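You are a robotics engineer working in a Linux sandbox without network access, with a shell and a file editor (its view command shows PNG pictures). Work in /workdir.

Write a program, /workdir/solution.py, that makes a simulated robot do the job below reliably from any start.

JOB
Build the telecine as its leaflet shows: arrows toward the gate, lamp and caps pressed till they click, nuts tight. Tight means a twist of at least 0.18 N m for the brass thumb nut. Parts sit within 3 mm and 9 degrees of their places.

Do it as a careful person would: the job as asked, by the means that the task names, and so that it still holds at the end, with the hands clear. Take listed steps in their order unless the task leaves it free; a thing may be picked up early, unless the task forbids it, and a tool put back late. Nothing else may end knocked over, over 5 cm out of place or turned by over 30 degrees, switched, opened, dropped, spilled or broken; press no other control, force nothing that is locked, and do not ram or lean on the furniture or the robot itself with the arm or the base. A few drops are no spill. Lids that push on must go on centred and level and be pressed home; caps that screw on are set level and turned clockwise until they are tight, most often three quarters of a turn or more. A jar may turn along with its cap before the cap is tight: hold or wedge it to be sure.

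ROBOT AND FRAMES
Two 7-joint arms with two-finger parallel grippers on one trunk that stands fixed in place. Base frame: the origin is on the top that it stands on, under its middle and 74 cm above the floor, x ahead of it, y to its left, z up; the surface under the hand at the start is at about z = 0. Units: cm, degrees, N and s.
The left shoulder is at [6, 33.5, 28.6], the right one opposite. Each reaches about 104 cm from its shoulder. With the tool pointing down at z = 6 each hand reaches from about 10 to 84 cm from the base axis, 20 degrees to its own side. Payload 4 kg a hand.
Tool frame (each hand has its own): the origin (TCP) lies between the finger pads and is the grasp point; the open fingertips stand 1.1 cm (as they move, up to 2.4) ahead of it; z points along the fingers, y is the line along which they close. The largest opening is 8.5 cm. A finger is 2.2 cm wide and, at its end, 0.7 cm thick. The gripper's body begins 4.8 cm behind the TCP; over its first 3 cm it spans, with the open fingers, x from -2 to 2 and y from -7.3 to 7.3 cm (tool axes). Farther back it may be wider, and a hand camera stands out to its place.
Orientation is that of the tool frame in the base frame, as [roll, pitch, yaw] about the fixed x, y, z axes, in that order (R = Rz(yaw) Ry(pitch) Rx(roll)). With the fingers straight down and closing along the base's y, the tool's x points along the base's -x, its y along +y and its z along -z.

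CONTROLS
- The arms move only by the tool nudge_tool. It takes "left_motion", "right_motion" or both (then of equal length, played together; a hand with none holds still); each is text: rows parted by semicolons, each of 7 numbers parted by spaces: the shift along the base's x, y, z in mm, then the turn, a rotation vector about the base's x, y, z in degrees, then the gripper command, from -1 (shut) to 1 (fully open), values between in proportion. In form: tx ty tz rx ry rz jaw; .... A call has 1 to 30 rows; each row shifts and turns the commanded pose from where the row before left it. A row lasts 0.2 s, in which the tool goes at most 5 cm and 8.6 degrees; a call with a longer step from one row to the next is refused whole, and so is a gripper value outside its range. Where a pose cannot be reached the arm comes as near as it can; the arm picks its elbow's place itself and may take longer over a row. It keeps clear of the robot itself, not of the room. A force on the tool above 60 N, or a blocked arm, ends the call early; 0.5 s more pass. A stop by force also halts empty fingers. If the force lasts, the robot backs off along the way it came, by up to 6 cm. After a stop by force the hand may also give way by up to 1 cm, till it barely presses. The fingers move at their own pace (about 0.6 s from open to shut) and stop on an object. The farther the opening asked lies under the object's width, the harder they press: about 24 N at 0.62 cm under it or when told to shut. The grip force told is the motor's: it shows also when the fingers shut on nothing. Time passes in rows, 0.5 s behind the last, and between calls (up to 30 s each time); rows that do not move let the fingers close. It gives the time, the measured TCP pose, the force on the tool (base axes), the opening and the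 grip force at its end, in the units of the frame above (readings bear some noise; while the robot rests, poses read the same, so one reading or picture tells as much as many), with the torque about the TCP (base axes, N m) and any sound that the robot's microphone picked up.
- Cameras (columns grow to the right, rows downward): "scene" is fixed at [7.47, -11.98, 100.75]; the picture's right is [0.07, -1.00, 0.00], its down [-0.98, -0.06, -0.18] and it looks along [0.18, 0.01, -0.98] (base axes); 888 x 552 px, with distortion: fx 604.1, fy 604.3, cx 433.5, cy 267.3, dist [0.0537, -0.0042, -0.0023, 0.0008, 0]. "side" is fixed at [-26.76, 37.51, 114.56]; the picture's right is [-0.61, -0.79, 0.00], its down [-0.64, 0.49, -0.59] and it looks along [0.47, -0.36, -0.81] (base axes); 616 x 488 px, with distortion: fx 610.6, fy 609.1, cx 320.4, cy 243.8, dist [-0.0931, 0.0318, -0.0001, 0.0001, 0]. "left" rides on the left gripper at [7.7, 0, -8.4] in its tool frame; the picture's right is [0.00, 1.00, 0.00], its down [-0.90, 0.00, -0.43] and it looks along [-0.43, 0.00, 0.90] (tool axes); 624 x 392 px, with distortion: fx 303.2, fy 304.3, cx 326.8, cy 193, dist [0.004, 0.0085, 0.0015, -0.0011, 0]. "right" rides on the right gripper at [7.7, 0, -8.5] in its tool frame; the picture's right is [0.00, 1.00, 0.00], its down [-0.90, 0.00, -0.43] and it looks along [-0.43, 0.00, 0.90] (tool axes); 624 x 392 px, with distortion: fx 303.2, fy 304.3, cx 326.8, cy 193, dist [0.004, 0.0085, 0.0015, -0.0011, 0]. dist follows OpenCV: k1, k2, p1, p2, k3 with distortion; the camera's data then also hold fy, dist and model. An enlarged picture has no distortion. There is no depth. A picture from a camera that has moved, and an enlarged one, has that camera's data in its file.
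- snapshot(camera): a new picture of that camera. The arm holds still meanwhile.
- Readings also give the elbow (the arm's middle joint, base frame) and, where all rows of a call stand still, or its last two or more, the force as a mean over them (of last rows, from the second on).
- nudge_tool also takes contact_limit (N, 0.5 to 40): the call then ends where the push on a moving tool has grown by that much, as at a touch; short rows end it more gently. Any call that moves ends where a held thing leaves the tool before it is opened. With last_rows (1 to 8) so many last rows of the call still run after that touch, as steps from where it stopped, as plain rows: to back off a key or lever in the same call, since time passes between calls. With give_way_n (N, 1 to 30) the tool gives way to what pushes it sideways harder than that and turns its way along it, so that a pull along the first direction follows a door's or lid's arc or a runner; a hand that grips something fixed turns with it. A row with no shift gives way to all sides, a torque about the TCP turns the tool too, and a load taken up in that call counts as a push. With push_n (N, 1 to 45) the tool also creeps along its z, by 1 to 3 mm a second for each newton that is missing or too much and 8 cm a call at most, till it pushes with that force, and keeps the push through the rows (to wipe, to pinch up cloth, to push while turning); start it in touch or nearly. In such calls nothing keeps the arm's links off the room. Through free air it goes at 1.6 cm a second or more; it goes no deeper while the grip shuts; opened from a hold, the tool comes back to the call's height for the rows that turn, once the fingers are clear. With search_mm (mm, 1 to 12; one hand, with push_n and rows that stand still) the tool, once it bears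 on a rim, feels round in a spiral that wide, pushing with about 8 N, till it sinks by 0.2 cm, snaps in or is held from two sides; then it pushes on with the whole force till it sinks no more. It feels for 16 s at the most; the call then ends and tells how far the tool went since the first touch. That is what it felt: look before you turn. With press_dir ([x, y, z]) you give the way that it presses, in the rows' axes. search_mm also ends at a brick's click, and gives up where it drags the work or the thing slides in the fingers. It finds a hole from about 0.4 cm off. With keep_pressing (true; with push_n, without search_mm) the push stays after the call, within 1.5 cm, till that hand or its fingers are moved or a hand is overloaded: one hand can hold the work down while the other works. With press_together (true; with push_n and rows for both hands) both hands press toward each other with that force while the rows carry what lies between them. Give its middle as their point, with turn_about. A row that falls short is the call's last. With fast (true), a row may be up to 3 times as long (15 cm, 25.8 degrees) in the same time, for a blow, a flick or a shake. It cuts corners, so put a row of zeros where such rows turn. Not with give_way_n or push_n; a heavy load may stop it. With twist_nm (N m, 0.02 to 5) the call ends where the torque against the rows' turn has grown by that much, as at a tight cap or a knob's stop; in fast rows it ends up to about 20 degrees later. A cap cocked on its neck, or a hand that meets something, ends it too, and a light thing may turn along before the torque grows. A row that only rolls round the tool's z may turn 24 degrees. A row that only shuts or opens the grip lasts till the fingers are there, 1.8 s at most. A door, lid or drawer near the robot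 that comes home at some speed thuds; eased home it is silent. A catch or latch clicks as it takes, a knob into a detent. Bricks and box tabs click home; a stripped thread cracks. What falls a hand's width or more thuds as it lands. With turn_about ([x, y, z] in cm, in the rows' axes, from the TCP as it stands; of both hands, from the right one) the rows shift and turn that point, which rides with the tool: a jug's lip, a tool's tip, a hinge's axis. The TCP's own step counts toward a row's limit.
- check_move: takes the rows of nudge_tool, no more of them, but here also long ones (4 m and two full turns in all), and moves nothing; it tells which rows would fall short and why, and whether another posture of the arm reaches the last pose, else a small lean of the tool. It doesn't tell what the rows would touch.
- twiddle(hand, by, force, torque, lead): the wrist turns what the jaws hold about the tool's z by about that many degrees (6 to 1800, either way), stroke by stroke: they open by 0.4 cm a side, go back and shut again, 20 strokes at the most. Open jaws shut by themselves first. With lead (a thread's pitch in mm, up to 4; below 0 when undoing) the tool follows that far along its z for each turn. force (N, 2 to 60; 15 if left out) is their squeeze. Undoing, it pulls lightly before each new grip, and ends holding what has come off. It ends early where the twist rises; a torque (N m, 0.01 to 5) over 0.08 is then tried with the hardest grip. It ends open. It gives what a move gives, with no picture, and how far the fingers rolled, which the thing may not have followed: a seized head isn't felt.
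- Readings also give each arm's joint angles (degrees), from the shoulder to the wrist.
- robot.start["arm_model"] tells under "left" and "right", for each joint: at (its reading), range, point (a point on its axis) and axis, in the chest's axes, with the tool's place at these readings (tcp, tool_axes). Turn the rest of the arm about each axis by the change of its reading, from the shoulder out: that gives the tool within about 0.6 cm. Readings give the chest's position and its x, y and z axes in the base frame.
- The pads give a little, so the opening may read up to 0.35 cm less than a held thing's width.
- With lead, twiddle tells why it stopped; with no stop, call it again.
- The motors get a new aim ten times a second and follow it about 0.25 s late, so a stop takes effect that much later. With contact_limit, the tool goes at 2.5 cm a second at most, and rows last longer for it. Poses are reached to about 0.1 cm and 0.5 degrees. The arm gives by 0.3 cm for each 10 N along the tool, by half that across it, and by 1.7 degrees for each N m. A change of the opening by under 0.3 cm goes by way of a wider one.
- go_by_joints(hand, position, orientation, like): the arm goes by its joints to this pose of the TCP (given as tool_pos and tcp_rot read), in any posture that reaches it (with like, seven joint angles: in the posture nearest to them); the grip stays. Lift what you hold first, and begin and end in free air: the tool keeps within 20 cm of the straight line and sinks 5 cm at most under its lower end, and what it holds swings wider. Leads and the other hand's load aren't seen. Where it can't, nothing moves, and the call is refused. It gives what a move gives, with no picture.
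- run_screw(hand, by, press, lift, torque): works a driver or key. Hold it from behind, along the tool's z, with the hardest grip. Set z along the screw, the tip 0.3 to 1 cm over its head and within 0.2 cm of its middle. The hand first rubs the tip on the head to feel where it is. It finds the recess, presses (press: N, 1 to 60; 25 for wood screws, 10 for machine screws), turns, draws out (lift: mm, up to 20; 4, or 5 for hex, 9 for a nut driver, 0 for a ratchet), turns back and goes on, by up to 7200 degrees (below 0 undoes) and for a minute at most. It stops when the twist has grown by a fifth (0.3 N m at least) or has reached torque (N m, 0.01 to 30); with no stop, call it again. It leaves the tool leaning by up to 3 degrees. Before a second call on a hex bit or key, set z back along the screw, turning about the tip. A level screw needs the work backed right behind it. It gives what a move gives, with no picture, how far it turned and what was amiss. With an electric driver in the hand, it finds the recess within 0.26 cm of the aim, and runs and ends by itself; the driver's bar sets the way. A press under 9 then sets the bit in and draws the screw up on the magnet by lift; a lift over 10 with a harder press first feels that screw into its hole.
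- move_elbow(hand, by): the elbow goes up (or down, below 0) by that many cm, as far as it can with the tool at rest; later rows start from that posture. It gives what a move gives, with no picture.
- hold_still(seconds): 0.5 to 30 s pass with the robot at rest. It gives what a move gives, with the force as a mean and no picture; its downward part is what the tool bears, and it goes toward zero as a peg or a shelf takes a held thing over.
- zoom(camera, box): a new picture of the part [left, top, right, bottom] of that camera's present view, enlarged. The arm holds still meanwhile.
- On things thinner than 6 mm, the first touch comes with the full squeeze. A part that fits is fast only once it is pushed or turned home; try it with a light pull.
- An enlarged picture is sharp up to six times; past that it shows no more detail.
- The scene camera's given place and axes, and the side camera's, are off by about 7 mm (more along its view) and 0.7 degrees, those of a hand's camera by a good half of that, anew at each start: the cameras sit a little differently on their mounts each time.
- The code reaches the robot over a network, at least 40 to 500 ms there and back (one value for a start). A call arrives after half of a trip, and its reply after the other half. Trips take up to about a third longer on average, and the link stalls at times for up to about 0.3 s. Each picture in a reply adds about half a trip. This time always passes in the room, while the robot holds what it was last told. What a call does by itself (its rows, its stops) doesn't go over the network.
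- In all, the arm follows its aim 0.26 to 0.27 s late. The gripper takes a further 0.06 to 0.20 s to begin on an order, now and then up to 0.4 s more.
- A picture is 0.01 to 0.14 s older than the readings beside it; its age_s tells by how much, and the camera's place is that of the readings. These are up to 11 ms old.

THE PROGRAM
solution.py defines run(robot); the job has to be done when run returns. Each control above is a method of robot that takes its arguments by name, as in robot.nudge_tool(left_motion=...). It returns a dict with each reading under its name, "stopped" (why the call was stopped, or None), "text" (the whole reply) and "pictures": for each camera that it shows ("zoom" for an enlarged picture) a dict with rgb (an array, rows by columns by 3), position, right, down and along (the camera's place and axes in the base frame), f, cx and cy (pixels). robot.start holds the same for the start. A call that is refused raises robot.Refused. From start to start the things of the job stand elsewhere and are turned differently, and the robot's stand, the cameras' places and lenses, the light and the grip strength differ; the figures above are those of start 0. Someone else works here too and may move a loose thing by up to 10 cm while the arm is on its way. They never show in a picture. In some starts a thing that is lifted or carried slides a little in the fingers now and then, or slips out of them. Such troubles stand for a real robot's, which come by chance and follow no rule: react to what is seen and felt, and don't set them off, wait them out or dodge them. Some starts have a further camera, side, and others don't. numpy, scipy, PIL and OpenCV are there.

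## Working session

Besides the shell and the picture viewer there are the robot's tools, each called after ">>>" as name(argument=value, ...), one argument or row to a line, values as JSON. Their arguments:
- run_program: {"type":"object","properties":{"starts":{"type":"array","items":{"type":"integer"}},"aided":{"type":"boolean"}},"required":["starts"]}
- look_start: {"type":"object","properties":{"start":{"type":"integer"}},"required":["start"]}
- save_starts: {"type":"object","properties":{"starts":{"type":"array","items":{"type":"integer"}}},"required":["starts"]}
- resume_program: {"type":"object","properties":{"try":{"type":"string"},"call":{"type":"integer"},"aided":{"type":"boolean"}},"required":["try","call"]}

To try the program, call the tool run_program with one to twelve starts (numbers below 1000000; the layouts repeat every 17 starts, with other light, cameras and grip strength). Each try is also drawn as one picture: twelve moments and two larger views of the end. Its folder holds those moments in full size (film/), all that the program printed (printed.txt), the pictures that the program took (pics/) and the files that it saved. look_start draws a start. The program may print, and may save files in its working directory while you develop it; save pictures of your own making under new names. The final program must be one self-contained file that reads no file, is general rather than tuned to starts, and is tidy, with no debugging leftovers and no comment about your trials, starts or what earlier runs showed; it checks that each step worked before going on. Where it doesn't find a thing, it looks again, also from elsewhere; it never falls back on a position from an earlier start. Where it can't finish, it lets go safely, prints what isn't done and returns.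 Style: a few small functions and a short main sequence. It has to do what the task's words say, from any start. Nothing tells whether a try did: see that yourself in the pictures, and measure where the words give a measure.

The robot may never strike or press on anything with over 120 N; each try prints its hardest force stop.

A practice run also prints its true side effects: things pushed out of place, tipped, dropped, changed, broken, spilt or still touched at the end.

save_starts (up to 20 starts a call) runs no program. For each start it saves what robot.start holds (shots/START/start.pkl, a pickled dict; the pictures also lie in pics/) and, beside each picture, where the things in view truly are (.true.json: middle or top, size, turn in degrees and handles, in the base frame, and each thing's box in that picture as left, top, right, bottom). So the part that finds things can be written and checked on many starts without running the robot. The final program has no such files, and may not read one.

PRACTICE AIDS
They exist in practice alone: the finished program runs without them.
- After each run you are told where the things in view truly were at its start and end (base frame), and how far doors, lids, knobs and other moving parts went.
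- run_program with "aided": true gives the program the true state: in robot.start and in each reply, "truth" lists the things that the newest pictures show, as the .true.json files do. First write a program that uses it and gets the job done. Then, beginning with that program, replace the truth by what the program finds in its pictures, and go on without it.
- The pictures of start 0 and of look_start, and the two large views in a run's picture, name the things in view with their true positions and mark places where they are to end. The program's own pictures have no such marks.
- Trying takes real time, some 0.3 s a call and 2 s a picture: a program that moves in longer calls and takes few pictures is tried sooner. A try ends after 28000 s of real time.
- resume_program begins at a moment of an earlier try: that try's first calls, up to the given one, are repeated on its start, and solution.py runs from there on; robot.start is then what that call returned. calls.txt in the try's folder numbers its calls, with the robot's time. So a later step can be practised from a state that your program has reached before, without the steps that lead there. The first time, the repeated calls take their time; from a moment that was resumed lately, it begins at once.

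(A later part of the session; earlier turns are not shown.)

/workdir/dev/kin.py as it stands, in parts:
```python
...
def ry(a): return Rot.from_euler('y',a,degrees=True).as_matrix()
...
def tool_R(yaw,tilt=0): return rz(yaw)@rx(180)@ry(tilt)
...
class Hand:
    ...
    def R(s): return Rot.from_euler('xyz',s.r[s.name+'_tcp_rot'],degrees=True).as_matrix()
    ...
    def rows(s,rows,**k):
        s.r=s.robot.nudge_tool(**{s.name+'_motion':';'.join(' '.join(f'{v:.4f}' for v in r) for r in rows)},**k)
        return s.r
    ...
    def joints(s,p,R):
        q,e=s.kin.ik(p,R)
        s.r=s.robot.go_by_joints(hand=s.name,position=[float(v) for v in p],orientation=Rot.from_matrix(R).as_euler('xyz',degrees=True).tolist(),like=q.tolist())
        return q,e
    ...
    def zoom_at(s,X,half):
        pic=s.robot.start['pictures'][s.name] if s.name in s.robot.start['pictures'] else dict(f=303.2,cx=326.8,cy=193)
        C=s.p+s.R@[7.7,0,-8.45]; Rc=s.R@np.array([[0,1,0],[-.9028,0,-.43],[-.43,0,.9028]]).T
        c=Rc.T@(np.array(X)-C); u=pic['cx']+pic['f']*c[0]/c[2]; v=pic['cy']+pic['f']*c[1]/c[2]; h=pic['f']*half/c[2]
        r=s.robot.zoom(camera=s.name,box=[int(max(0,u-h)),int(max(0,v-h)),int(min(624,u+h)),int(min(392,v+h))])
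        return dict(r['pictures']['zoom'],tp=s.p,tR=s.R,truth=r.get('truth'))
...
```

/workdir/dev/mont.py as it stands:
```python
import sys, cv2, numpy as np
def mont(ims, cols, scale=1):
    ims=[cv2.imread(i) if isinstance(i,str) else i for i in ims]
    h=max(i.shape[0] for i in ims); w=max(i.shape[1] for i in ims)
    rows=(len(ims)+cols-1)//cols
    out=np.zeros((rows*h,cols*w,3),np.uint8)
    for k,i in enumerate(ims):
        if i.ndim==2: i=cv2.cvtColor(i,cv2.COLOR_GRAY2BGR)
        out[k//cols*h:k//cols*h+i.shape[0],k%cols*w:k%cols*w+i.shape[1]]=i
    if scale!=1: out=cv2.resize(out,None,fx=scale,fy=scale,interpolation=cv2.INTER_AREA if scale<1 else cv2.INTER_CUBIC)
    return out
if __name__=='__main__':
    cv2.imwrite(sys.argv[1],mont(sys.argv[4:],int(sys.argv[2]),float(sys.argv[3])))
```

View /workdir/view/a.png

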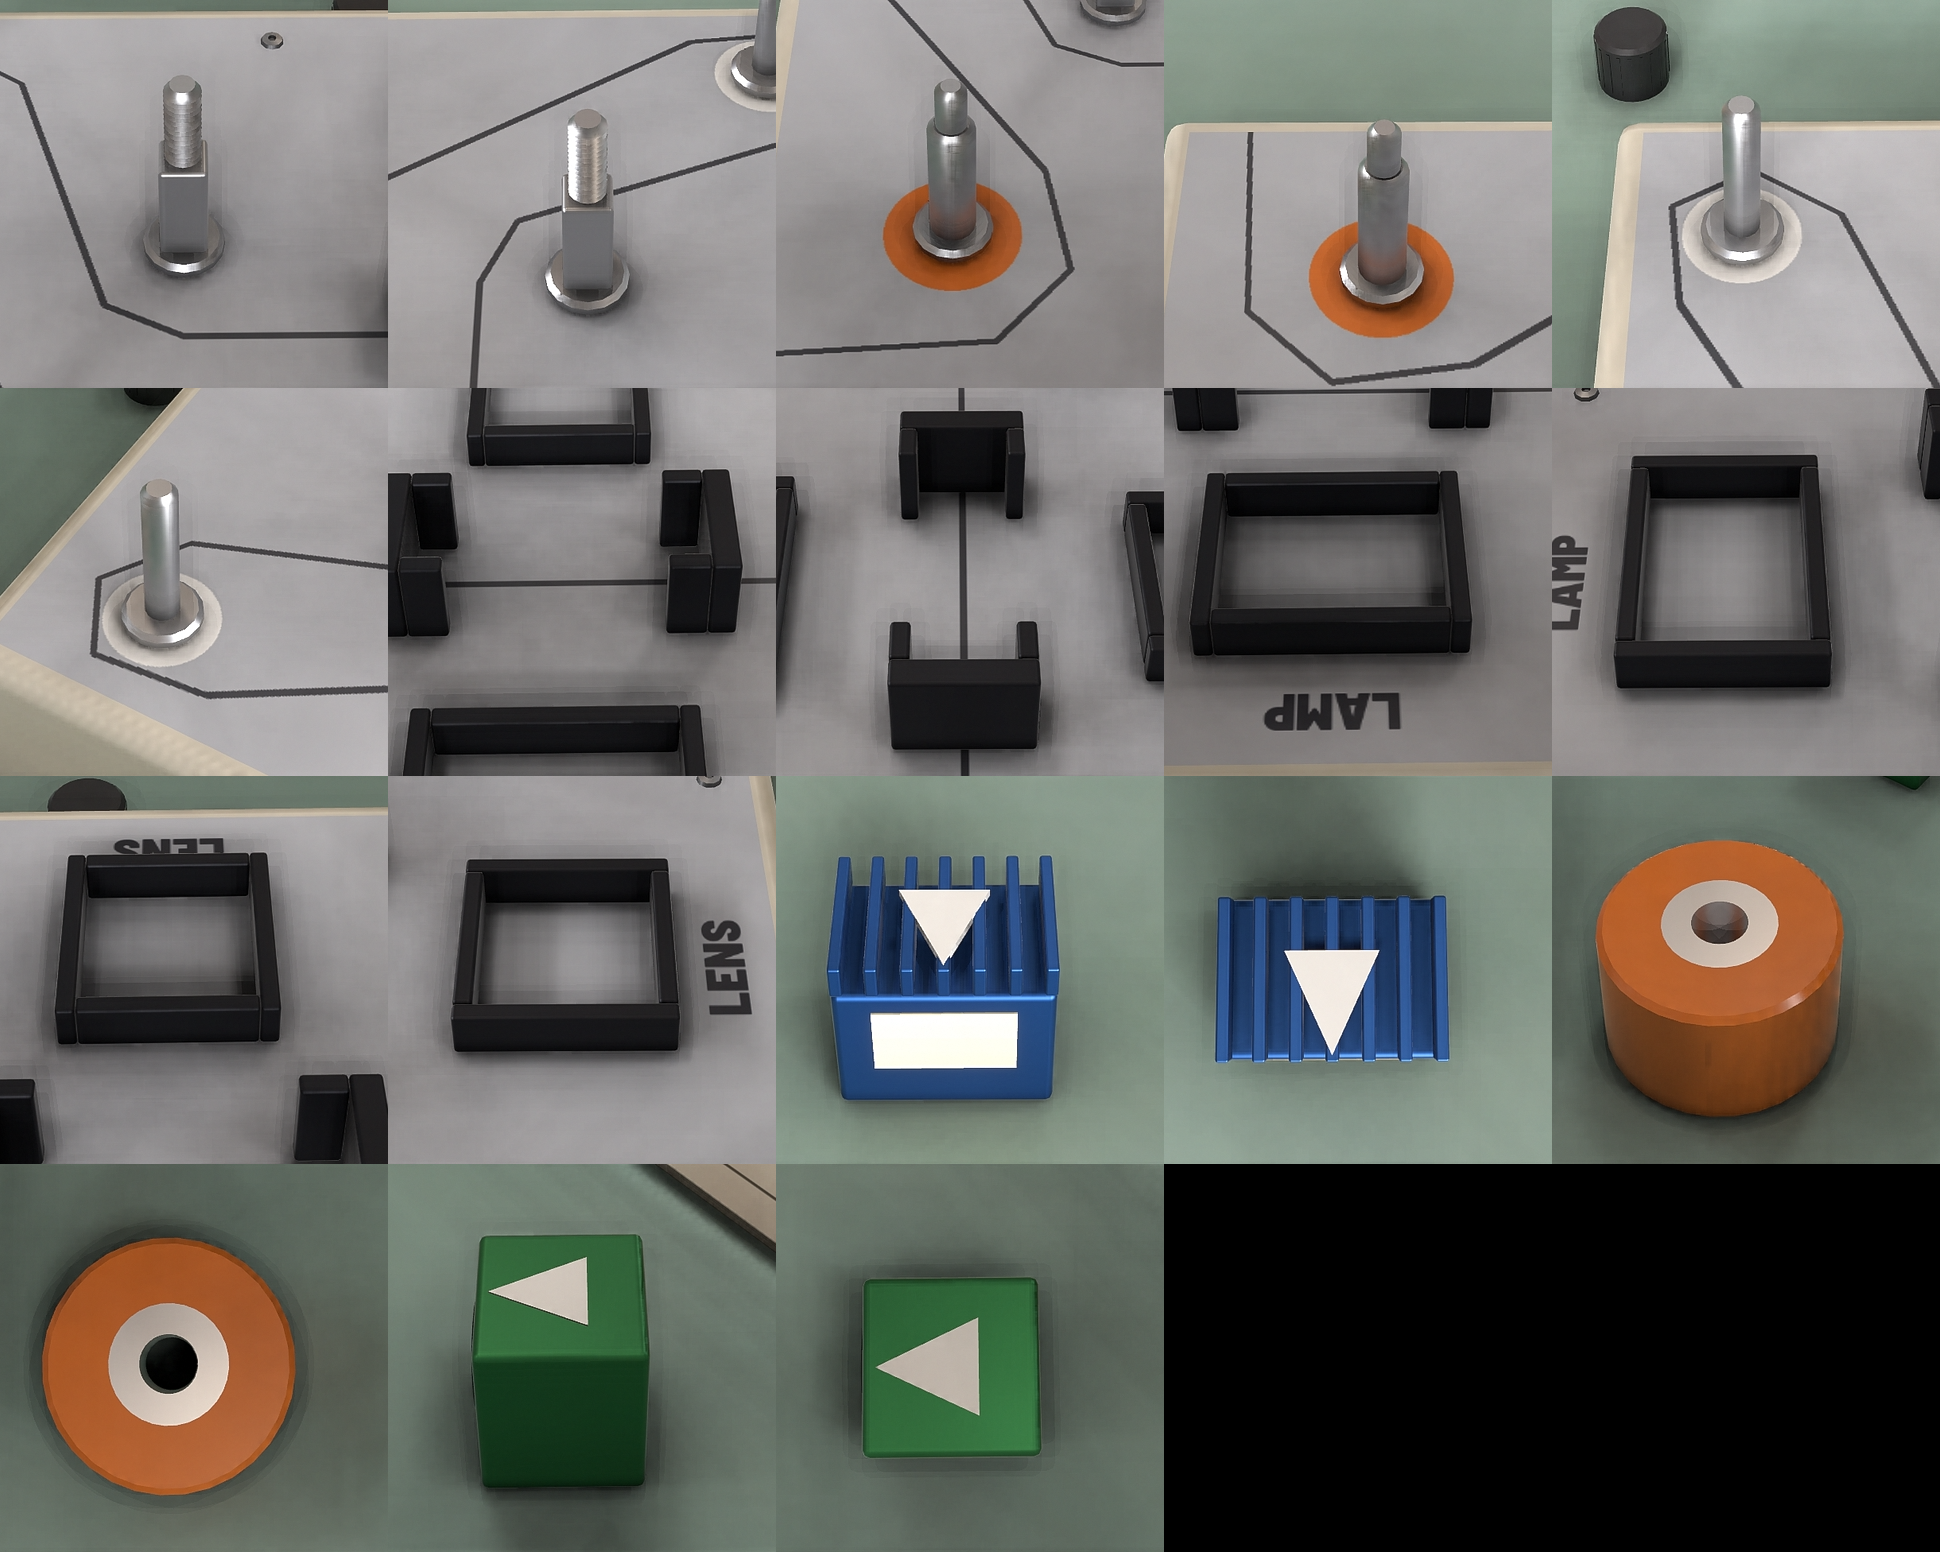

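View /workdir/view/b.png

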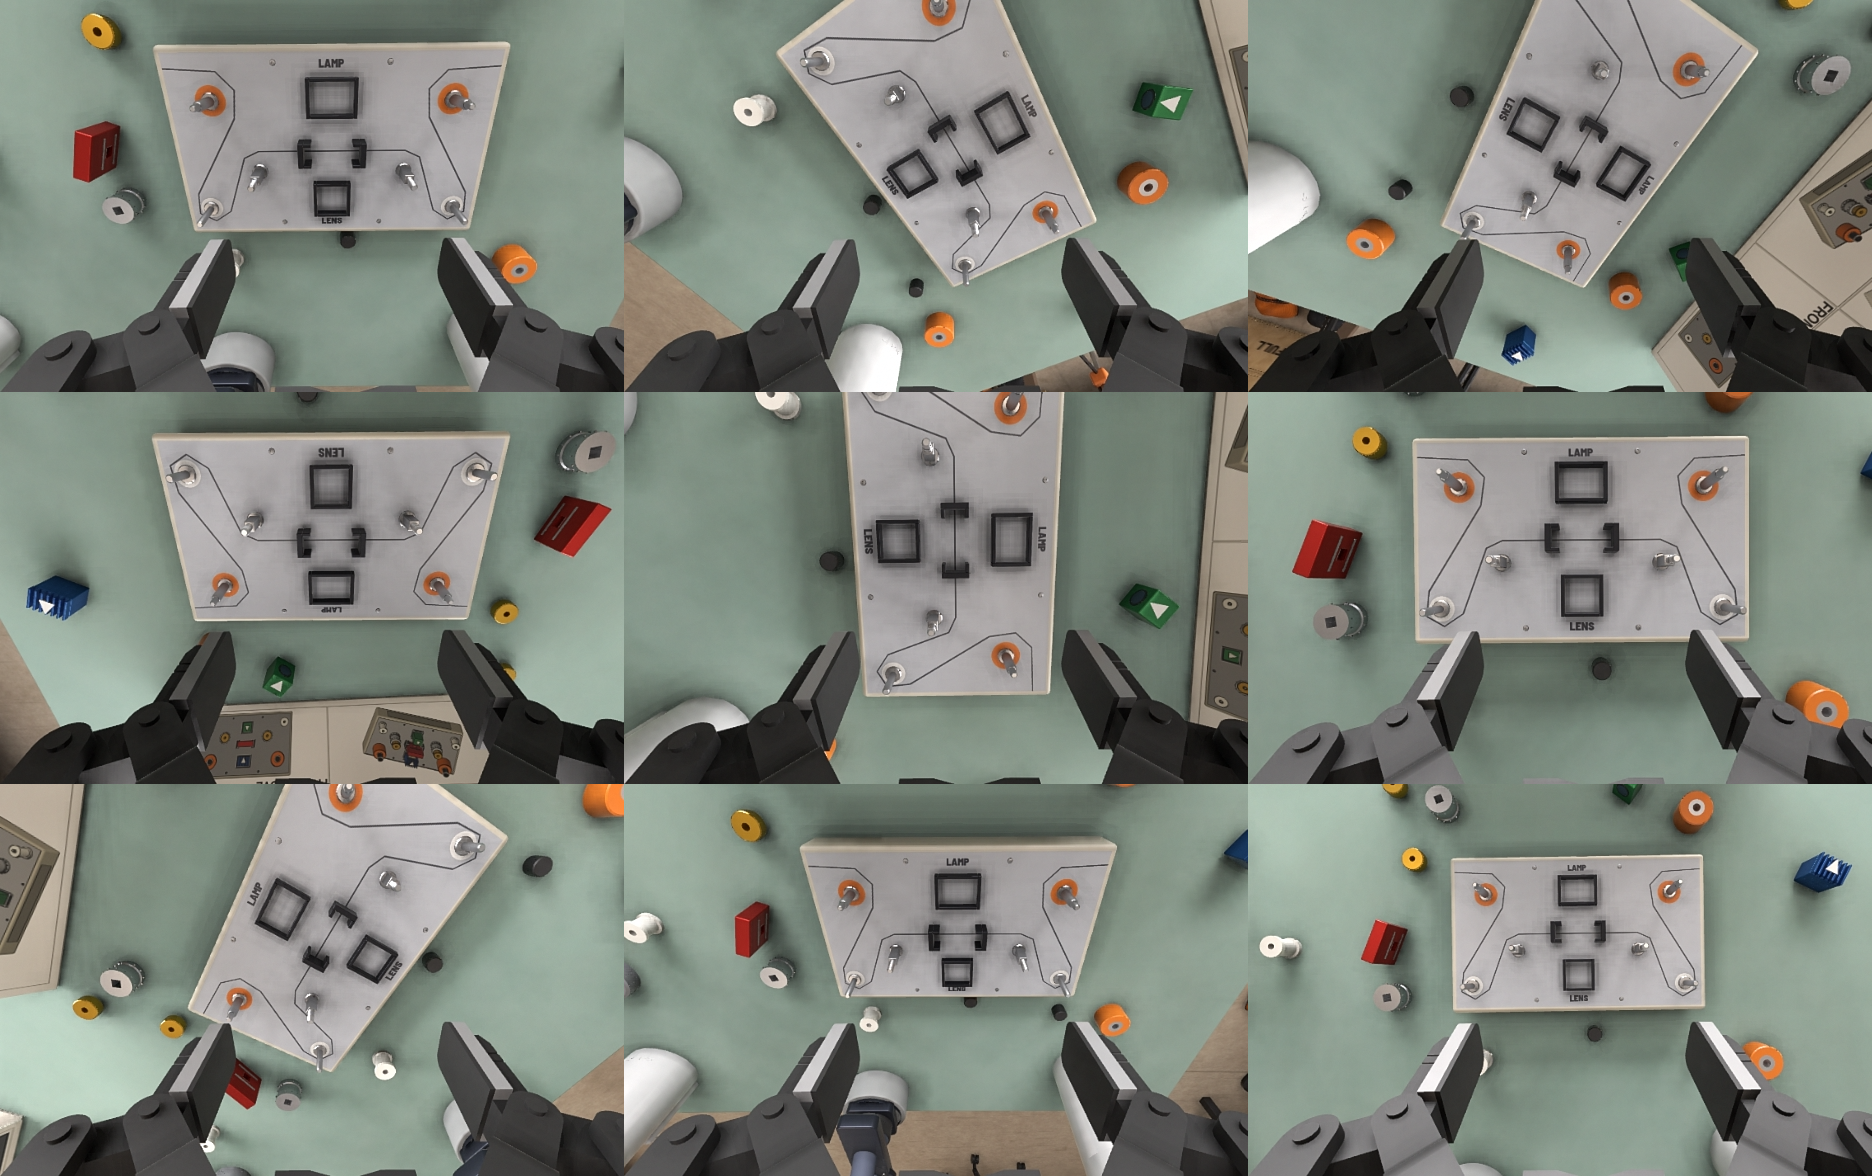

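```bash
cd /workdir; cat > dev/v0.py <<'E'
import json,cv2,glob,numpy as np
from scipy.spatial.transform import Rotation as Rot
from scipy import ndimage as ndi
from scipy.optimize import least_squares
def load(f):
    d=json.load(open(f[:-4]+'.json')); d['rgb']=cv2.imread(f)[:,:,::-1].copy(); return d
class View:
    def __init__(s,d,fix=np.zeros(6)):
        s.d=d; s.rgb=d['rgb'].astype(np.float32)
        s.R0=Rot.from_matrix(np.array([d['right'],d['down'],d['along']]).T).as_matrix(); s.C0=np.array(d['position'])
        s.K=np.array([[d['f'],0,d['cx']],[0,d.get('fy',d['f']),d['cy']],[0,0,1]]); s.dist=np.array(d.get('dist',[0]*5),float)
        s.set(fix)
    def set(s,fix):
        s.C=s.C0+s.R0@fix[:3]; s.R=s.R0@Rot.from_rotvec(fix[3:6],degrees=True).as_matrix()
    def proj(s,X):
        c=(np.asarray(X)-s.C)@s.R; x=c[...,0]/c[...,2]; y=c[...,1]/c[...,2]; r=x*x+y*y; k1,k2,p1,p2,k3=s.dist
        g=1+k1*r+k2*r*r
        return np.stack([s.K[0,0]*(x*g+2*p1*x*y+p2*(r+2*x*x))+s.K[0,2], s.K[1,1]*(y*g+p1*(r+2*y*y)+2*p2*x*y)+s.K[1,2]],-1)
    def rays(s,px):
        n=cv2.undistortPoints(np.array(px,float).reshape(-1,1,2),s.K,s.dist).reshape(-1,2); return np.c_[n,np.ones(len(n))]
    def hit(s,rays,z):
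        d=rays@s.R.T; return s.C+d*((z-s.C[2])/d[:,2])[:,None]
    def sample(s,X):
        px=s.proj(X).astype(np.float32); return cv2.remap(s.rgb,px[...,0],px[...,1],cv2.INTER_CUBIC,borderValue=(np.nan,)*3)
E
cat > dev/fitpath.py <<'E'
import sys; sys.path.insert(0,'dev')
from v0 import *
sc=View(load('runs/002_start0/pics/005_zoom.png'))
px=[(120,73),(225,85),(257,122),(244,179),(118,348),(110,402),(145,424),(189,400),(249,266),(284,253),(622,272),(657,290),(702,430),(742,458),(781,440),(777,386),(670,202),(665,145),(700,112),(806,112)]
P=sc.hit(sc.rays(px),3.6); L=np.c_[-(P[:,1]-P[:,1].mean()),P[:,0]-31.5]
H=(L[10:]+L[9::-1]*[-1,1])/2; print(H.round(2))
fs=sorted(glob.glob('runs/004_start0/pics/*right.png'))[1:]+sorted(glob.glob('runs/004_start0/pics/*zoom.png'))[:14]
V=[View(load(f)) for f in fs]
H[:,1]-=H[0,1]-0.25
def path(H):
    L=np.r_[H[::-1]*[-1,1],H]; return np.c_[31.5+L[:,1],-13-L[:,0]]
def measure(v,W,z,w):
    out=[]
    for i in range(len(W)-1):
        a,b=W[i],W[i+1]; l=np.linalg.norm(b-a); t=(b-a)/l; n=np.array([-t[1],t[0]])
        s=np.arange(.25,l-.2,.2); o=np.arange(-w-.2,w+.2,.01)
        X=a+s[:,None,None]*t+o[None,:,None]*n; X=np.concatenate([X,np.full(X.shape[:2]+(1,),z)],-1)
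        g=np.log(v.sample(X).mean(-1).clip(1)); g=ndi.gaussian_filter1d(g,3,axis=1)
        r=np.minimum(g[:,:-40],g[:,40:])-g[:,20:-20]; r2=(g[:,:-40]+g[:,40:])/2-g[:,20:-20]
        for k in range(len(s)):
            if np.isnan(r[k]).any(): continue
            j=r[k].argmax()
            if r[k,j]<.12 or j<4 or j>r.shape[1]-5: continue
            j=j-3+r2[k,j-3:j+4].argmax()
            c=(X[k,j+20]-v.C)@v.R; out.append((i,*(c/c[2])))
    return np.array(out).reshape(-1,4)
x=np.r_[np.zeros(6),3.6,0,0,H.ravel(),np.zeros(4)]
def world(x):
    W=path(x[9:29].reshape(-1,2)); c=np.array([31.5,-13]); a=np.radians(x[8])
    return (W-c)@np.array([[np.cos(a),np.sin(a)],[-np.sin(a),np.cos(a)]])+c+[0,x[7]]
for w in (.8,.5,.3,.15,.15):
    for v in V: v.set(x[:6])
    M=[measure(v,world(x),x[6],w) for v in V]
    def res(x,split=False):
        W=world(x); t=np.diff(W,axis=0); t/=np.linalg.norm(t,axis=1)[:,None]; n=np.c_[-t[:,1],t[:,0]]; o=[]
        for v,m in zip(V,M):
            v.set(x[:6]); i=m[:,0].astype(int); rays=m[:,1:].copy()
            if 'dist' not in v.d: rays[:,:2]+=x[29:31]/303
            rays[:,:2]*=1+x[31]/100
            X=v.hit(rays,x[6]); o.append(((X[:,:2]-W[i])*n[i]).sum(1))
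        return o if split else np.concatenate(o+[(x[9:29]-H.ravel())*.01])
    x=least_squares(res,x,loss='cauchy',f_scale=w/6).x
    print(x[:9].round(3),x[29:].round(3))
print([(len(r),round(float(np.median(np.abs(r))),3)) for r in res(x,True) if len(r)])
print(x[9:29].reshape(-1,2).round(3).tolist())
np.save('dev/fix0.npy',x)
E
python3 dev/fitpath.py
```

```text
[[ 6.360e+00  5.800e-01]
 [ 7.670e+00 -1.000e-02]
 [ 9.540e+00 -5.260e+00]
 [ 1.109e+01 -6.240e+00]
 [ 1.248e+01 -5.480e+00]
 [ 1.230e+01 -3.430e+00]
 [ 8.050e+00  3.390e+00]
 [ 7.740e+00  5.630e+00]
 [ 9.040e+00  7.010e+00]
 [ 1.306e+01  7.250e+00]]
[-0.349  0.244 -0.603  0.013 -0.058  0.389  4.182 -0.034  0.027] [-0.332 -0.35  -0.269  1.391]
[-0.342  0.251 -0.627  0.019 -0.075  0.392  4.186 -0.033  0.018] [-3.25000e-01 -3.32000e-01 -2.63000e-01  6.02914e+02]
[-0.339  0.253 -0.63   0.023 -0.08   0.391  4.186 -0.033  0.02 ] [-3.29000e-01 -3.27000e-01 -2.70000e-01 -1.20894e+03]
[-0.335  0.256 -0.639  0.028 -0.088  0.388  4.187 -0.032  0.021] [-3.420000e-01 -3.290000e-01 -2.860000e-01 -9.675146e+03]
[-0.336  0.257 -0.64   0.031 -0.087  0.388  4.187 -0.032  0.022] [-3.4300000e-01 -3.3100000e-01 -2.9400000e-01 -7.7401618e+04]
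[(301, 0.007), (279, 0.007), (267, 0.015), (299, 0.006), (262, 0.02), (303, 0.009), (279, 0.009), (302, 0.011), (303, 0.01), (104, 0.005), (91, 0.002), (106, 0.007), (95, 0.003), (112, 0.002), (100, 0.003), (78, 0.015), (99, 0.006), (88, 0.016), (45, 0.008), (43, 0.027), (67, 0.006), (40, 0.004), (23, 0.023)]
[[6.289, -0.014], [7.588, -0.614], [9.489, -5.813], [10.984, -6.803], [12.373, -6.01], [12.188, -4.018], [7.987, 2.784], [7.688, 4.996], [8.989, 6.375], [13.075, 6.595]]
```

```bash
cd /workdir; cat dev/kin.py - > solution.py <<'E'
def view(h,X,yaw,tilt,dist,off=0):
    R=tool_R(yaw,tilt)
    d=R@ry(off)@np.array([-.43,0,.9028])
    p=np.array(X)-dist*d-R@[7.7,0,-8.45]
    q,e=h.joints(p,R); print(h.r['t'],q.round(0),h.r[h.name+'_joint angles'],(h.p-p).round(2))
def run(robot):
    L,Rr=Hand(robot,'left'),Hand(robot,'right')
    for h,sg in((L,1),(Rr,-1)):
        h.joints([32,sg*36,25],tool_R(0))
    h=Rr
    for X,yaw in (([20.3,-14.8,.8],90),([17.2,-1.4,1.2],90),([24.9,8.4,1.2],100),([31,8.7,2],68),([40.7,5.9,.7],90)):
        for tilt in (-25,15):
            view(h,X,yaw,tilt,21 if tilt<0 else 20,10); h.zoom_at(X,3)
    view(h,[31,8.7,2],-112,-15,24,10); h.zoom_at([31,8.7,2],3)
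    h.joints([30,-19,15],tool_R(0))
    def rep(tag,rows,n,**k):
        print(tag)
        for i in range(n):
            h.rows(rows,**k); print('   ',h.r['t'],(h.p-[30,-19,15]).round(2),Rot.from_matrix(h.R@tool_R(0).T).as_rotvec(degrees=True).round(1))
    rep('zero',[[0,0,0,0,0,0,1]],2)
    rep('+x .2',[[.2,0,0,0,0,0,1]],6)
    rep('-x .2',[[-.2,0,0,0,0,0,1]],6)
    rep('+y 1',[[0,1,0,0,0,0,1]],3)
    rep('-y 1 +still',[[0,-1,0,0,0,0,1]]+[[0,0,0,0,0,0,1]]*5,3)
    rep('-z 5',[[0,0,-5,0,0,0,1]],5)
    rep('+z 25',[[0,0,25,0,0,0,1]],1)
    rep('-z 5 slow',[[0,0,-1,0,0,0,1]]*5,5,contact_limit=5)
    rep('+z 25',[[0,0,25,0,0,0,1]],1)
    rep('tiny',[[0.01,0,0,0,0,0,1]],4)
E
```

```text
(no output)
```

>>> run_program(
  starts=[0],
  aided=true,
)

```text
start 0: the program crashed; ended at 21 s after 5 calls; force stops 0; side effects: none; picture: runs/005_start0/film.png
truly, at the start (base frame, cm): telecine base middle [31.5, -13.0, 4.1], turned -90.0 degrees; white guide roller middle [30.8, 21.0, 1.2], turned -135.0 degrees; orange cleaning roller middle [45.6, -26.5, 1.2], turned -94.0 degrees; steel sprocket middle [46.9, 2.3, 1.2], turned -160.0 degrees; white guide roller middle [17.2, -1.4, 1.2], turned 52.0 degrees; orange cleaning roller middle [17.0, -33.9, 1.2], turned 113.0 degrees; steel sprocket middle [24.9, 8.4, 1.2], turned -80.0 degrees; red film gate middle [31.0, 8.7, 2.0], turned 158.0 degrees; green lens block middle [49.0, -19.1, 1.6], turned 53.0 degrees; black roller cap middle [20.3, -14.8, 0.8], turned 121.0 degrees; brass thumb nut middle [40.7, 5.9, 0.7], turned -91.0 degrees; black roller cap middle [18.0, -26.8, 0.8], turned 2.0 degrees; brass thumb nut middle [49.4, 8.0, 0.7], turned -132.0 degrees; blue lamp block middle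 [38.2, -40.8, 1.6], turned 63.0 degrees; black trackball ring middle [42.0, 29.5, 0.9], turned 90.0 degrees; white trackball ring middle [33.0, 29.5, 0.9], turned 90.0 degrees
truly, at the end (base frame, cm): telecine base middle [31.5, -13.0, 4.1], turned -90.0 degrees; white guide roller middle [30.8, 21.0, 1.2], turned -135.0 degrees; orange cleaning roller middle [45.6, -26.5, 1.2], turned -94.0 degrees; steel sprocket middle [46.9, 2.3, 1.2], turned -160.0 degrees; white guide roller middle [17.2, -1.4, 1.2], turned 52.0 degrees; orange cleaning roller middle [17.0, -33.9, 1.2], turned 113.0 degrees; steel sprocket middle [24.9, 8.4, 1.2], turned -80.0 degrees; red film gate middle [31.0, 8.7, 2.0], turned 158.0 degrees; green lens block middle [49.0, -19.1, 1.6], turned 53.0 degrees; black roller cap middle [20.3, -14.8, 0.8], turned 121.0 degrees; brass thumb nut middle [40.7, 5.9, 0.7], turned -91.0 degrees; black roller cap middle [18.0, -26.8, 0.8], turned 2.0 degrees; brass thumb nut middle [49.4, 8.0, 0.7], turned -132.0 degrees; blue lamp block middle [38.2, -40.8, 1.6], turned 63.0 degrees; white trackball ring middle [33.0, 29.5, 0.9], turned 90.0 degrees; grey trackball ring middle [24.0, 29.5, 0.9], turned 90.0 degrees
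20.3 [ 67.  27.   0. 118.  11.  59.  15.] [65.3, 27.0, -2.7, 117.8, 12.3, 59.1, 13.5] [ 0.  0. -0.]
Traceback (most recent call last):
  File "solution.py", line 94, in run
    view(h,X,yaw,tilt,21 if tilt<0 else 20,10); h.zoom_at(X,3)
    ~~~~^^^^^^^^^^^^^^^^^^^^^^^^^^^^^^^^^^^^^^
  File "solution.py", line 86, in view
    q,e=h.joints(p,R); print(h.r['t'],q.round(0),h.r[h.name+'_joint angles'],(h.p-p).round(2))
        ~~~~~~~~^^^^^
  File "solution.py", line 69, in joints
    s.r=s.robot.go_by_joints(hand=s.name,position=[float(v) for v in p],orientation=Rot.from_matrix(R).as_euler('xyz',degrees=True).tolist(),like=q.tolist())
        ~~~~~~~~~~~~~~~~~~~~^^^^^^^^^^^^^^^^^^^^^^^^^^^^^^^^^^^^^^^^^^^^^^^^^^^^^^^^^^^^^^^^^^^^^^^^^^^^^^^^^^^^^^^^^^^^^^^^^^^^^^^^^^^^^^^^^^^^^^^^^^^^^^^^^
Refused: it found no way there; nothing moved
```

```bash
cd /workdir; D=$(ls -d runs/* | tail -1); head -13 $D/printed.txt; python3 - <<'E'
import sys,glob,cv2; sys.path.insert(0,'dev')
from mont import mont
z=sorted(glob.glob('runs/005_start0/pics/*zoom.png'))
cv2.imwrite('view/a.png',mont([cv2.imread(f)[::-1,::-1][:,118:506] for f in z],4))
E
```

```text
20.3 [ 67.  27.   0. 118.  11.  59.  15.] [65.3, 27.0, -2.7, 117.8, 12.3, 59.1, 13.5] [ 0.  0. -0.]
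Traceback (most recent call last):
  File "solution.py", line 94, in run
    view(h,X,yaw,tilt,21 if tilt<0 else 20,10); h.zoom_at(X,3)
    ~~~~^^^^^^^^^^^^^^^^^^^^^^^^^^^^^^^^^^^^^^
  File "solution.py", line 86, in view
    q,e=h.joints(p,R); print(h.r['t'],q.round(0),h.r[h.name+'_joint angles'],(h.p-p).round(2))
        ~~~~~~~~^^^^^
  File "solution.py", line 69, in joints
```

View /workdir/view/a.png

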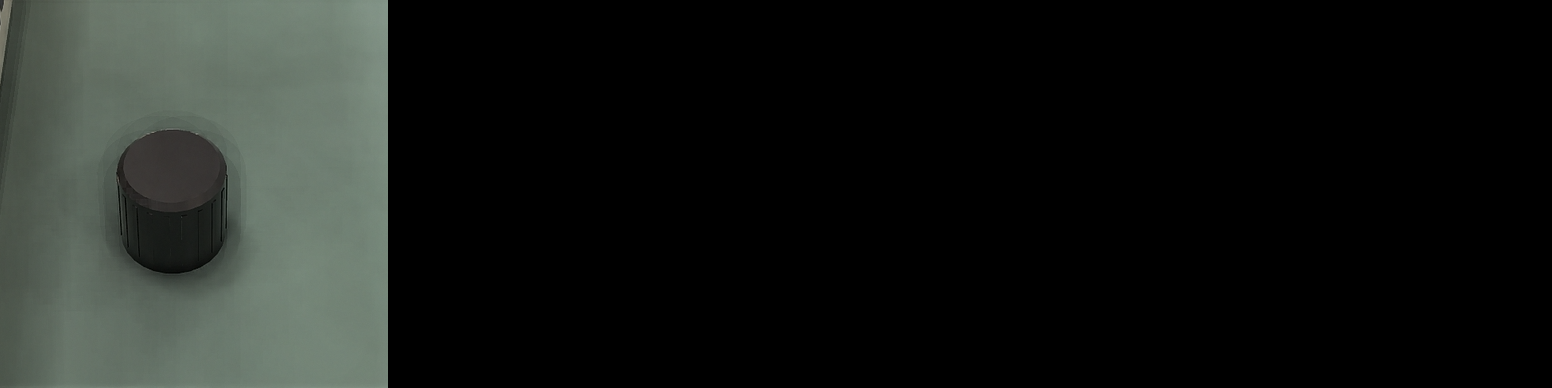

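```bash
cd /workdir; python3 - <<'E'
s=open('solution.py').read()
s=s.replace("            view(h,X,yaw,tilt,21 if tilt<0 else 20,10); h.zoom_at(X,3)","            try: view(h,X,yaw,tilt,21 if tilt<0 else 20,10); h.zoom_at(X,3)\n            except robot.Refused as e: print(X,tilt,e)")
open('solution.py','w').write(s)
E
```

```text
(no output)
```

>>> run_program(
  starts=[0],
  aided=true,
)

```text
start 0: the program ran to its end; ended at 114 s after 60 calls; force stops 0; side effects: none; picture: runs/006_start0/film.png
truly, at the start (base frame, cm): telecine base middle [31.5, -13.0, 4.1], turned -90.0 degrees; white guide roller middle [30.8, 21.0, 1.2], turned -135.0 degrees; orange cleaning roller middle [45.6, -26.5, 1.2], turned -94.0 degrees; steel sprocket middle [46.9, 2.3, 1.2], turned -160.0 degrees; white guide roller middle [17.2, -1.4, 1.2], turned 52.0 degrees; orange cleaning roller middle [17.0, -33.9, 1.2], turned 113.0 degrees; steel sprocket middle [24.9, 8.4, 1.2], turned -80.0 degrees; red film gate middle [31.0, 8.7, 2.0], turned 158.0 degrees; green lens block middle [49.0, -19.1, 1.6], turned 53.0 degrees; black roller cap middle [20.3, -14.8, 0.8], turned 121.0 degrees; brass thumb nut middle [40.7, 5.9, 0.7], turned -91.0 degrees; black roller cap middle [18.0, -26.8, 0.8], turned 2.0 degrees; brass thumb nut middle [49.4, 8.0, 0.7], turned -132.0 degrees; blue lamp block middle [38.2, -40.8, 1.6], turned 63.0 degrees; black trackball ring middle [42.0, 29.5, 0.9], turned 90.0 degrees; white trackball ring middle [33.0, 29.5, 0.9], turned 90.0 degrees
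truly, at the end (base frame, cm): telecine base middle [31.5, -13.0, 4.1], turned -90.0 degrees; white guide roller middle [30.8, 21.0, 1.2], turned -135.0 degrees; orange cleaning roller middle [45.6, -26.5, 1.2], turned -94.0 degrees; steel sprocket middle [46.9, 2.3, 1.2], turned -160.0 degrees; white guide roller middle [17.2, -1.4, 1.2], turned 52.0 degrees; orange cleaning roller middle [17.0, -33.9, 1.2], turned 113.0 degrees; steel sprocket middle [24.9, 8.4, 1.2], turned -80.0 degrees; red film gate middle [31.0, 8.7, 2.0], turned 158.0 degrees; green lens block middle [49.0, -19.1, 1.6], turned 53.0 degrees; black roller cap middle [20.3, -14.8, 0.8], turned 121.0 degrees; brass thumb nut middle [40.7, 5.9, 0.7], turned -91.0 degrees; black roller cap middle [18.0, -26.8, 0.8], turned 2.0 degrees; brass thumb nut middle [49.4, 8.0, 0.7], turned -132.0 degrees; blue lamp block middle [38.2, -40.8, 1.6], turned 63.0 degrees; white trackball ring middle [33.0, 29.5, 0.9], turned 90.0 degrees; grey trackball ring middle [24.0, 29.5, 0.9], turned 90.0 degrees
 13.  65.] [54.6, 12.4, -4.5, 143.8, -31.7, 12.8, 61.7] [0.   0.01 0.01]
31.6 [74. 49.  0. 69. 10. 84. 23.] [74.0, 49.6, -0.6, 69.2, 11.2, 84.3, 22.2] [-0.01  0.03 -0.06]
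35.6 [ 53.  25.  -1. 121. -24.  26.  68.] [50.6, 24.9, -3.2, 120.4, -22.2, 26.1, 66.1] [-0.02 -0.07 -0.02]
40.3 [61. 56.  0. 53.  3. 96.  7.] [61.8, 55.9, 1.7, 53.7, 1.8, 95.0, 7.5] [-0.03 -0.04 -0.01]
45.1 [ 55.  24.  -0. 120.  -8.  22.  20.] [53.7, 24.1, -2.2, 119.4, -6.4, 22.1, 18.2] [ 0.05 -0.    0.01]
49.8 [58. 58.  0. 52. 13. 91. 30.] [58.3, 57.9, 1.5, 52.1, 12.1, 91.5, 30.9] [ 0.03  0.   -0.09]
53.8 [ 36.  32.  -1. 106. -21.  34.  70.] [34.2, 32.7, -3.3, 106.0, -18.4, 34.0, 68.0] [ 0.02 -0.04 -0.01]
66.5 [  56.   21.   -0.  112.   -5.   32. -164.] [57.8, 21.1, 1.9, 111.8, -7.0, 32.6, -162.6] [ 0.01 -0.   -0.02]
zero
    75.2 [-0.03  0.    0.  ] [ 0.2 -0.2 -0.2]
    76.1 [-0.03  0.    0.  ] [ 0.2 -0.2 -0.2]
+x .2
    77.0 [-0.03  0.    0.  ] [ 0.2 -0.2 -0.2]
    77.9 [-0.03  0.    0.  ] [ 0.2 -0.2 -0.2]
    78.8 [0.06 0.01 0.01] [ 0.2 -0.2 -0.2]
    79.7 [0.06 0.01 0.01] [ 0.2 -0.2 -0.2]
    80.7 [0.06 0.01 0.01] [ 0.2 -0.2 -0.2]
    81.6 [0.06 0.01 0.01] [ 0.2 -0.2 -0.2]
-x .2
    82.5 [0.06 0.01 0.01] [ 0.2 -0.2 -0.2]
    83.3 [0.06 0.01 0.01] [ 0.2 -0.2 -0.2]
    84.2 [0.06 0.01 0.01] [ 0.2 -0.2 -0.2]
    85.1 [0.06 0.01 0.01] [ 0.2 -0.2 -0.2]
    86.0 [0.06 0.01 0.01] [ 0.2 -0.2 -0.2]
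    86.9 [0.06 0.01 0.01] [ 0.2 -0.2 -0.2]
+y 1
    87.8 [-0.01  0.11  0.01] [ 0.2 -0.2 -0.2]
    88.7 [-0.03  0.19  0.01] [ 0.2 -0.2 -0.2]
    89.6 [-0.04  0.29  0.  ] [ 0.2 -0.2 -0.2]
-y 1 +still
    91.5 [-0.01  0.19  0.01] [ 0.2 -0.2 -0.2]
    93.4 [-0.02  0.19  0.  ] [ 0.2 -0.2 -0.2]
    95.2 [-0.05  0.1   0.  ] [ 0.2 -0.2 -0.2]
-z 5
    96.1 [-0.08  0.03 -0.51] [ 0.2 -0.2 -0.3]
    97.2 [ 0.02  0.08 -0.94] [ 0.2 -0.2 -0.2]
    98.0 [-0.05  0.08 -1.57] [ 0.2 -0.1 -0.2]
    98.9 [-0.12  0.08 -2.01] [ 0.2 -0.2 -0.2]
    99.8 [-0.08 -0.02 -2.62] [ 0.2 -0.1 -0.2]
+z 25
    100.7 [-0.02 -0.02 -0.06] [ 0.3 -0.3 -0.2]
-z 5 slow
    102.4 [ 0.01 -0.01 -0.53] [ 0.2 -0.1 -0.2]
    104.1 [ 0.03 -0.02 -0.98] [ 0.2 -0.2 -0.2]
    105.8 [-0.02  0.06 -1.5 ] [ 0.2 -0.1 -0.2]
    107.5 [ 0.03 -0.02 -1.96] [ 0.2 -0.2 -0.2]
    109.1 [ 0.02 -0.04 -2.52] [ 0.2 -0.2 -0.2]
+z 25
    110.0 [-0.02  0.05  0.06] [ 0.3 -0.3 -0.3]
tiny
    110.9 [-0.02  0.05 -0.02] [ 0.2 -0.2 -0.2]
    111.8 [-0.02  0.05 -0.02] [ 0.2 -0.2 -0.2]
    112.7 [-0.02  0.05 -0.02] [ 0.2 -0.2 -0.2]
    113.6 [-0.02  0.05 -0.02] [ 0.2 -0.2 -0.2]
```

```bash
cd /workdir; D=$(ls -d runs/* | tail -1); head -13 $D/printed.txt; python3 - <<'E'
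import sys,glob,cv2; sys.path.insert(0,'dev')
from mont import mont
z=sorted(glob.glob('runs/006_start0/pics/*zoom.png'))
cv2.imwrite('view/a.png',mont([cv2.imread(f)[::-1,::-1][:,118:506] for f in z],5))
E
```

```text
20.3 [ 67.  27.   0. 118.  11.  59.  15.] [65.3, 27.0, -2.7, 117.8, 12.3, 59.1, 13.5] [ 0.  0. -0.]
[20.3, -14.8, 0.8] 15 it found no way there; nothing moved
22.7 [77. 38.  0. 94.  6. 72. 10.] [75.6, 37.7, -2.0, 94.4, 7.0, 72.4, 9.1] [-0.06 -0.01 -0.02]
26.8 [ 57.  12.  -1. 144. -35.  13.  65.] [54.6, 12.4, -4.5, 143.8, -31.7, 12.8, 61.7] [0.   0.01 0.01]
31.6 [74. 49.  0. 69. 10. 84. 23.] [74.0, 49.6, -0.6, 69.2, 11.2, 84.3, 22.2] [-0.01  0.03 -0.06]
35.6 [ 53.  25.  -1. 121. -24.  26.  68.] [50.6, 24.9, -3.2, 120.4, -22.2, 26.1, 66.1] [-0.02 -0.07 -0.02]
40.3 [61. 56.  0. 53.  3. 96.  7.] [61.8, 55.9, 1.7, 53.7, 1.8, 95.0, 7.5] [-0.03 -0.04 -0.01]
45.1 [ 55.  24.  -0. 120.  -8.  22.  20.] [53.7, 24.1, -2.2, 119.4, -6.4, 22.1, 18.2] [ 0.05 -0.    0.01]
49.8 [58. 58.  0. 52. 13. 91. 30.] [58.3, 57.9, 1.5, 52.1, 12.1, 91.5, 30.9] [ 0.03  0.   -0.09]
53.8 [ 36.  32.  -1. 106. -21.  34.  70.] [34.2, 32.7, -3.3, 106.0, -18.4, 34.0, 68.0] [ 0.02 -0.04 -0.01]
66.5 [  56.   21.   -0.  112.   -5.   32. -164.] [57.8, 21.1, 1.9, 111.8, -7.0, 32.6, -162.6] [ 0.01 -0.   -0.02]
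zero
    75.2 [-0.03  0.    0.  ] [ 0.2 -0.2 -0.2]
```

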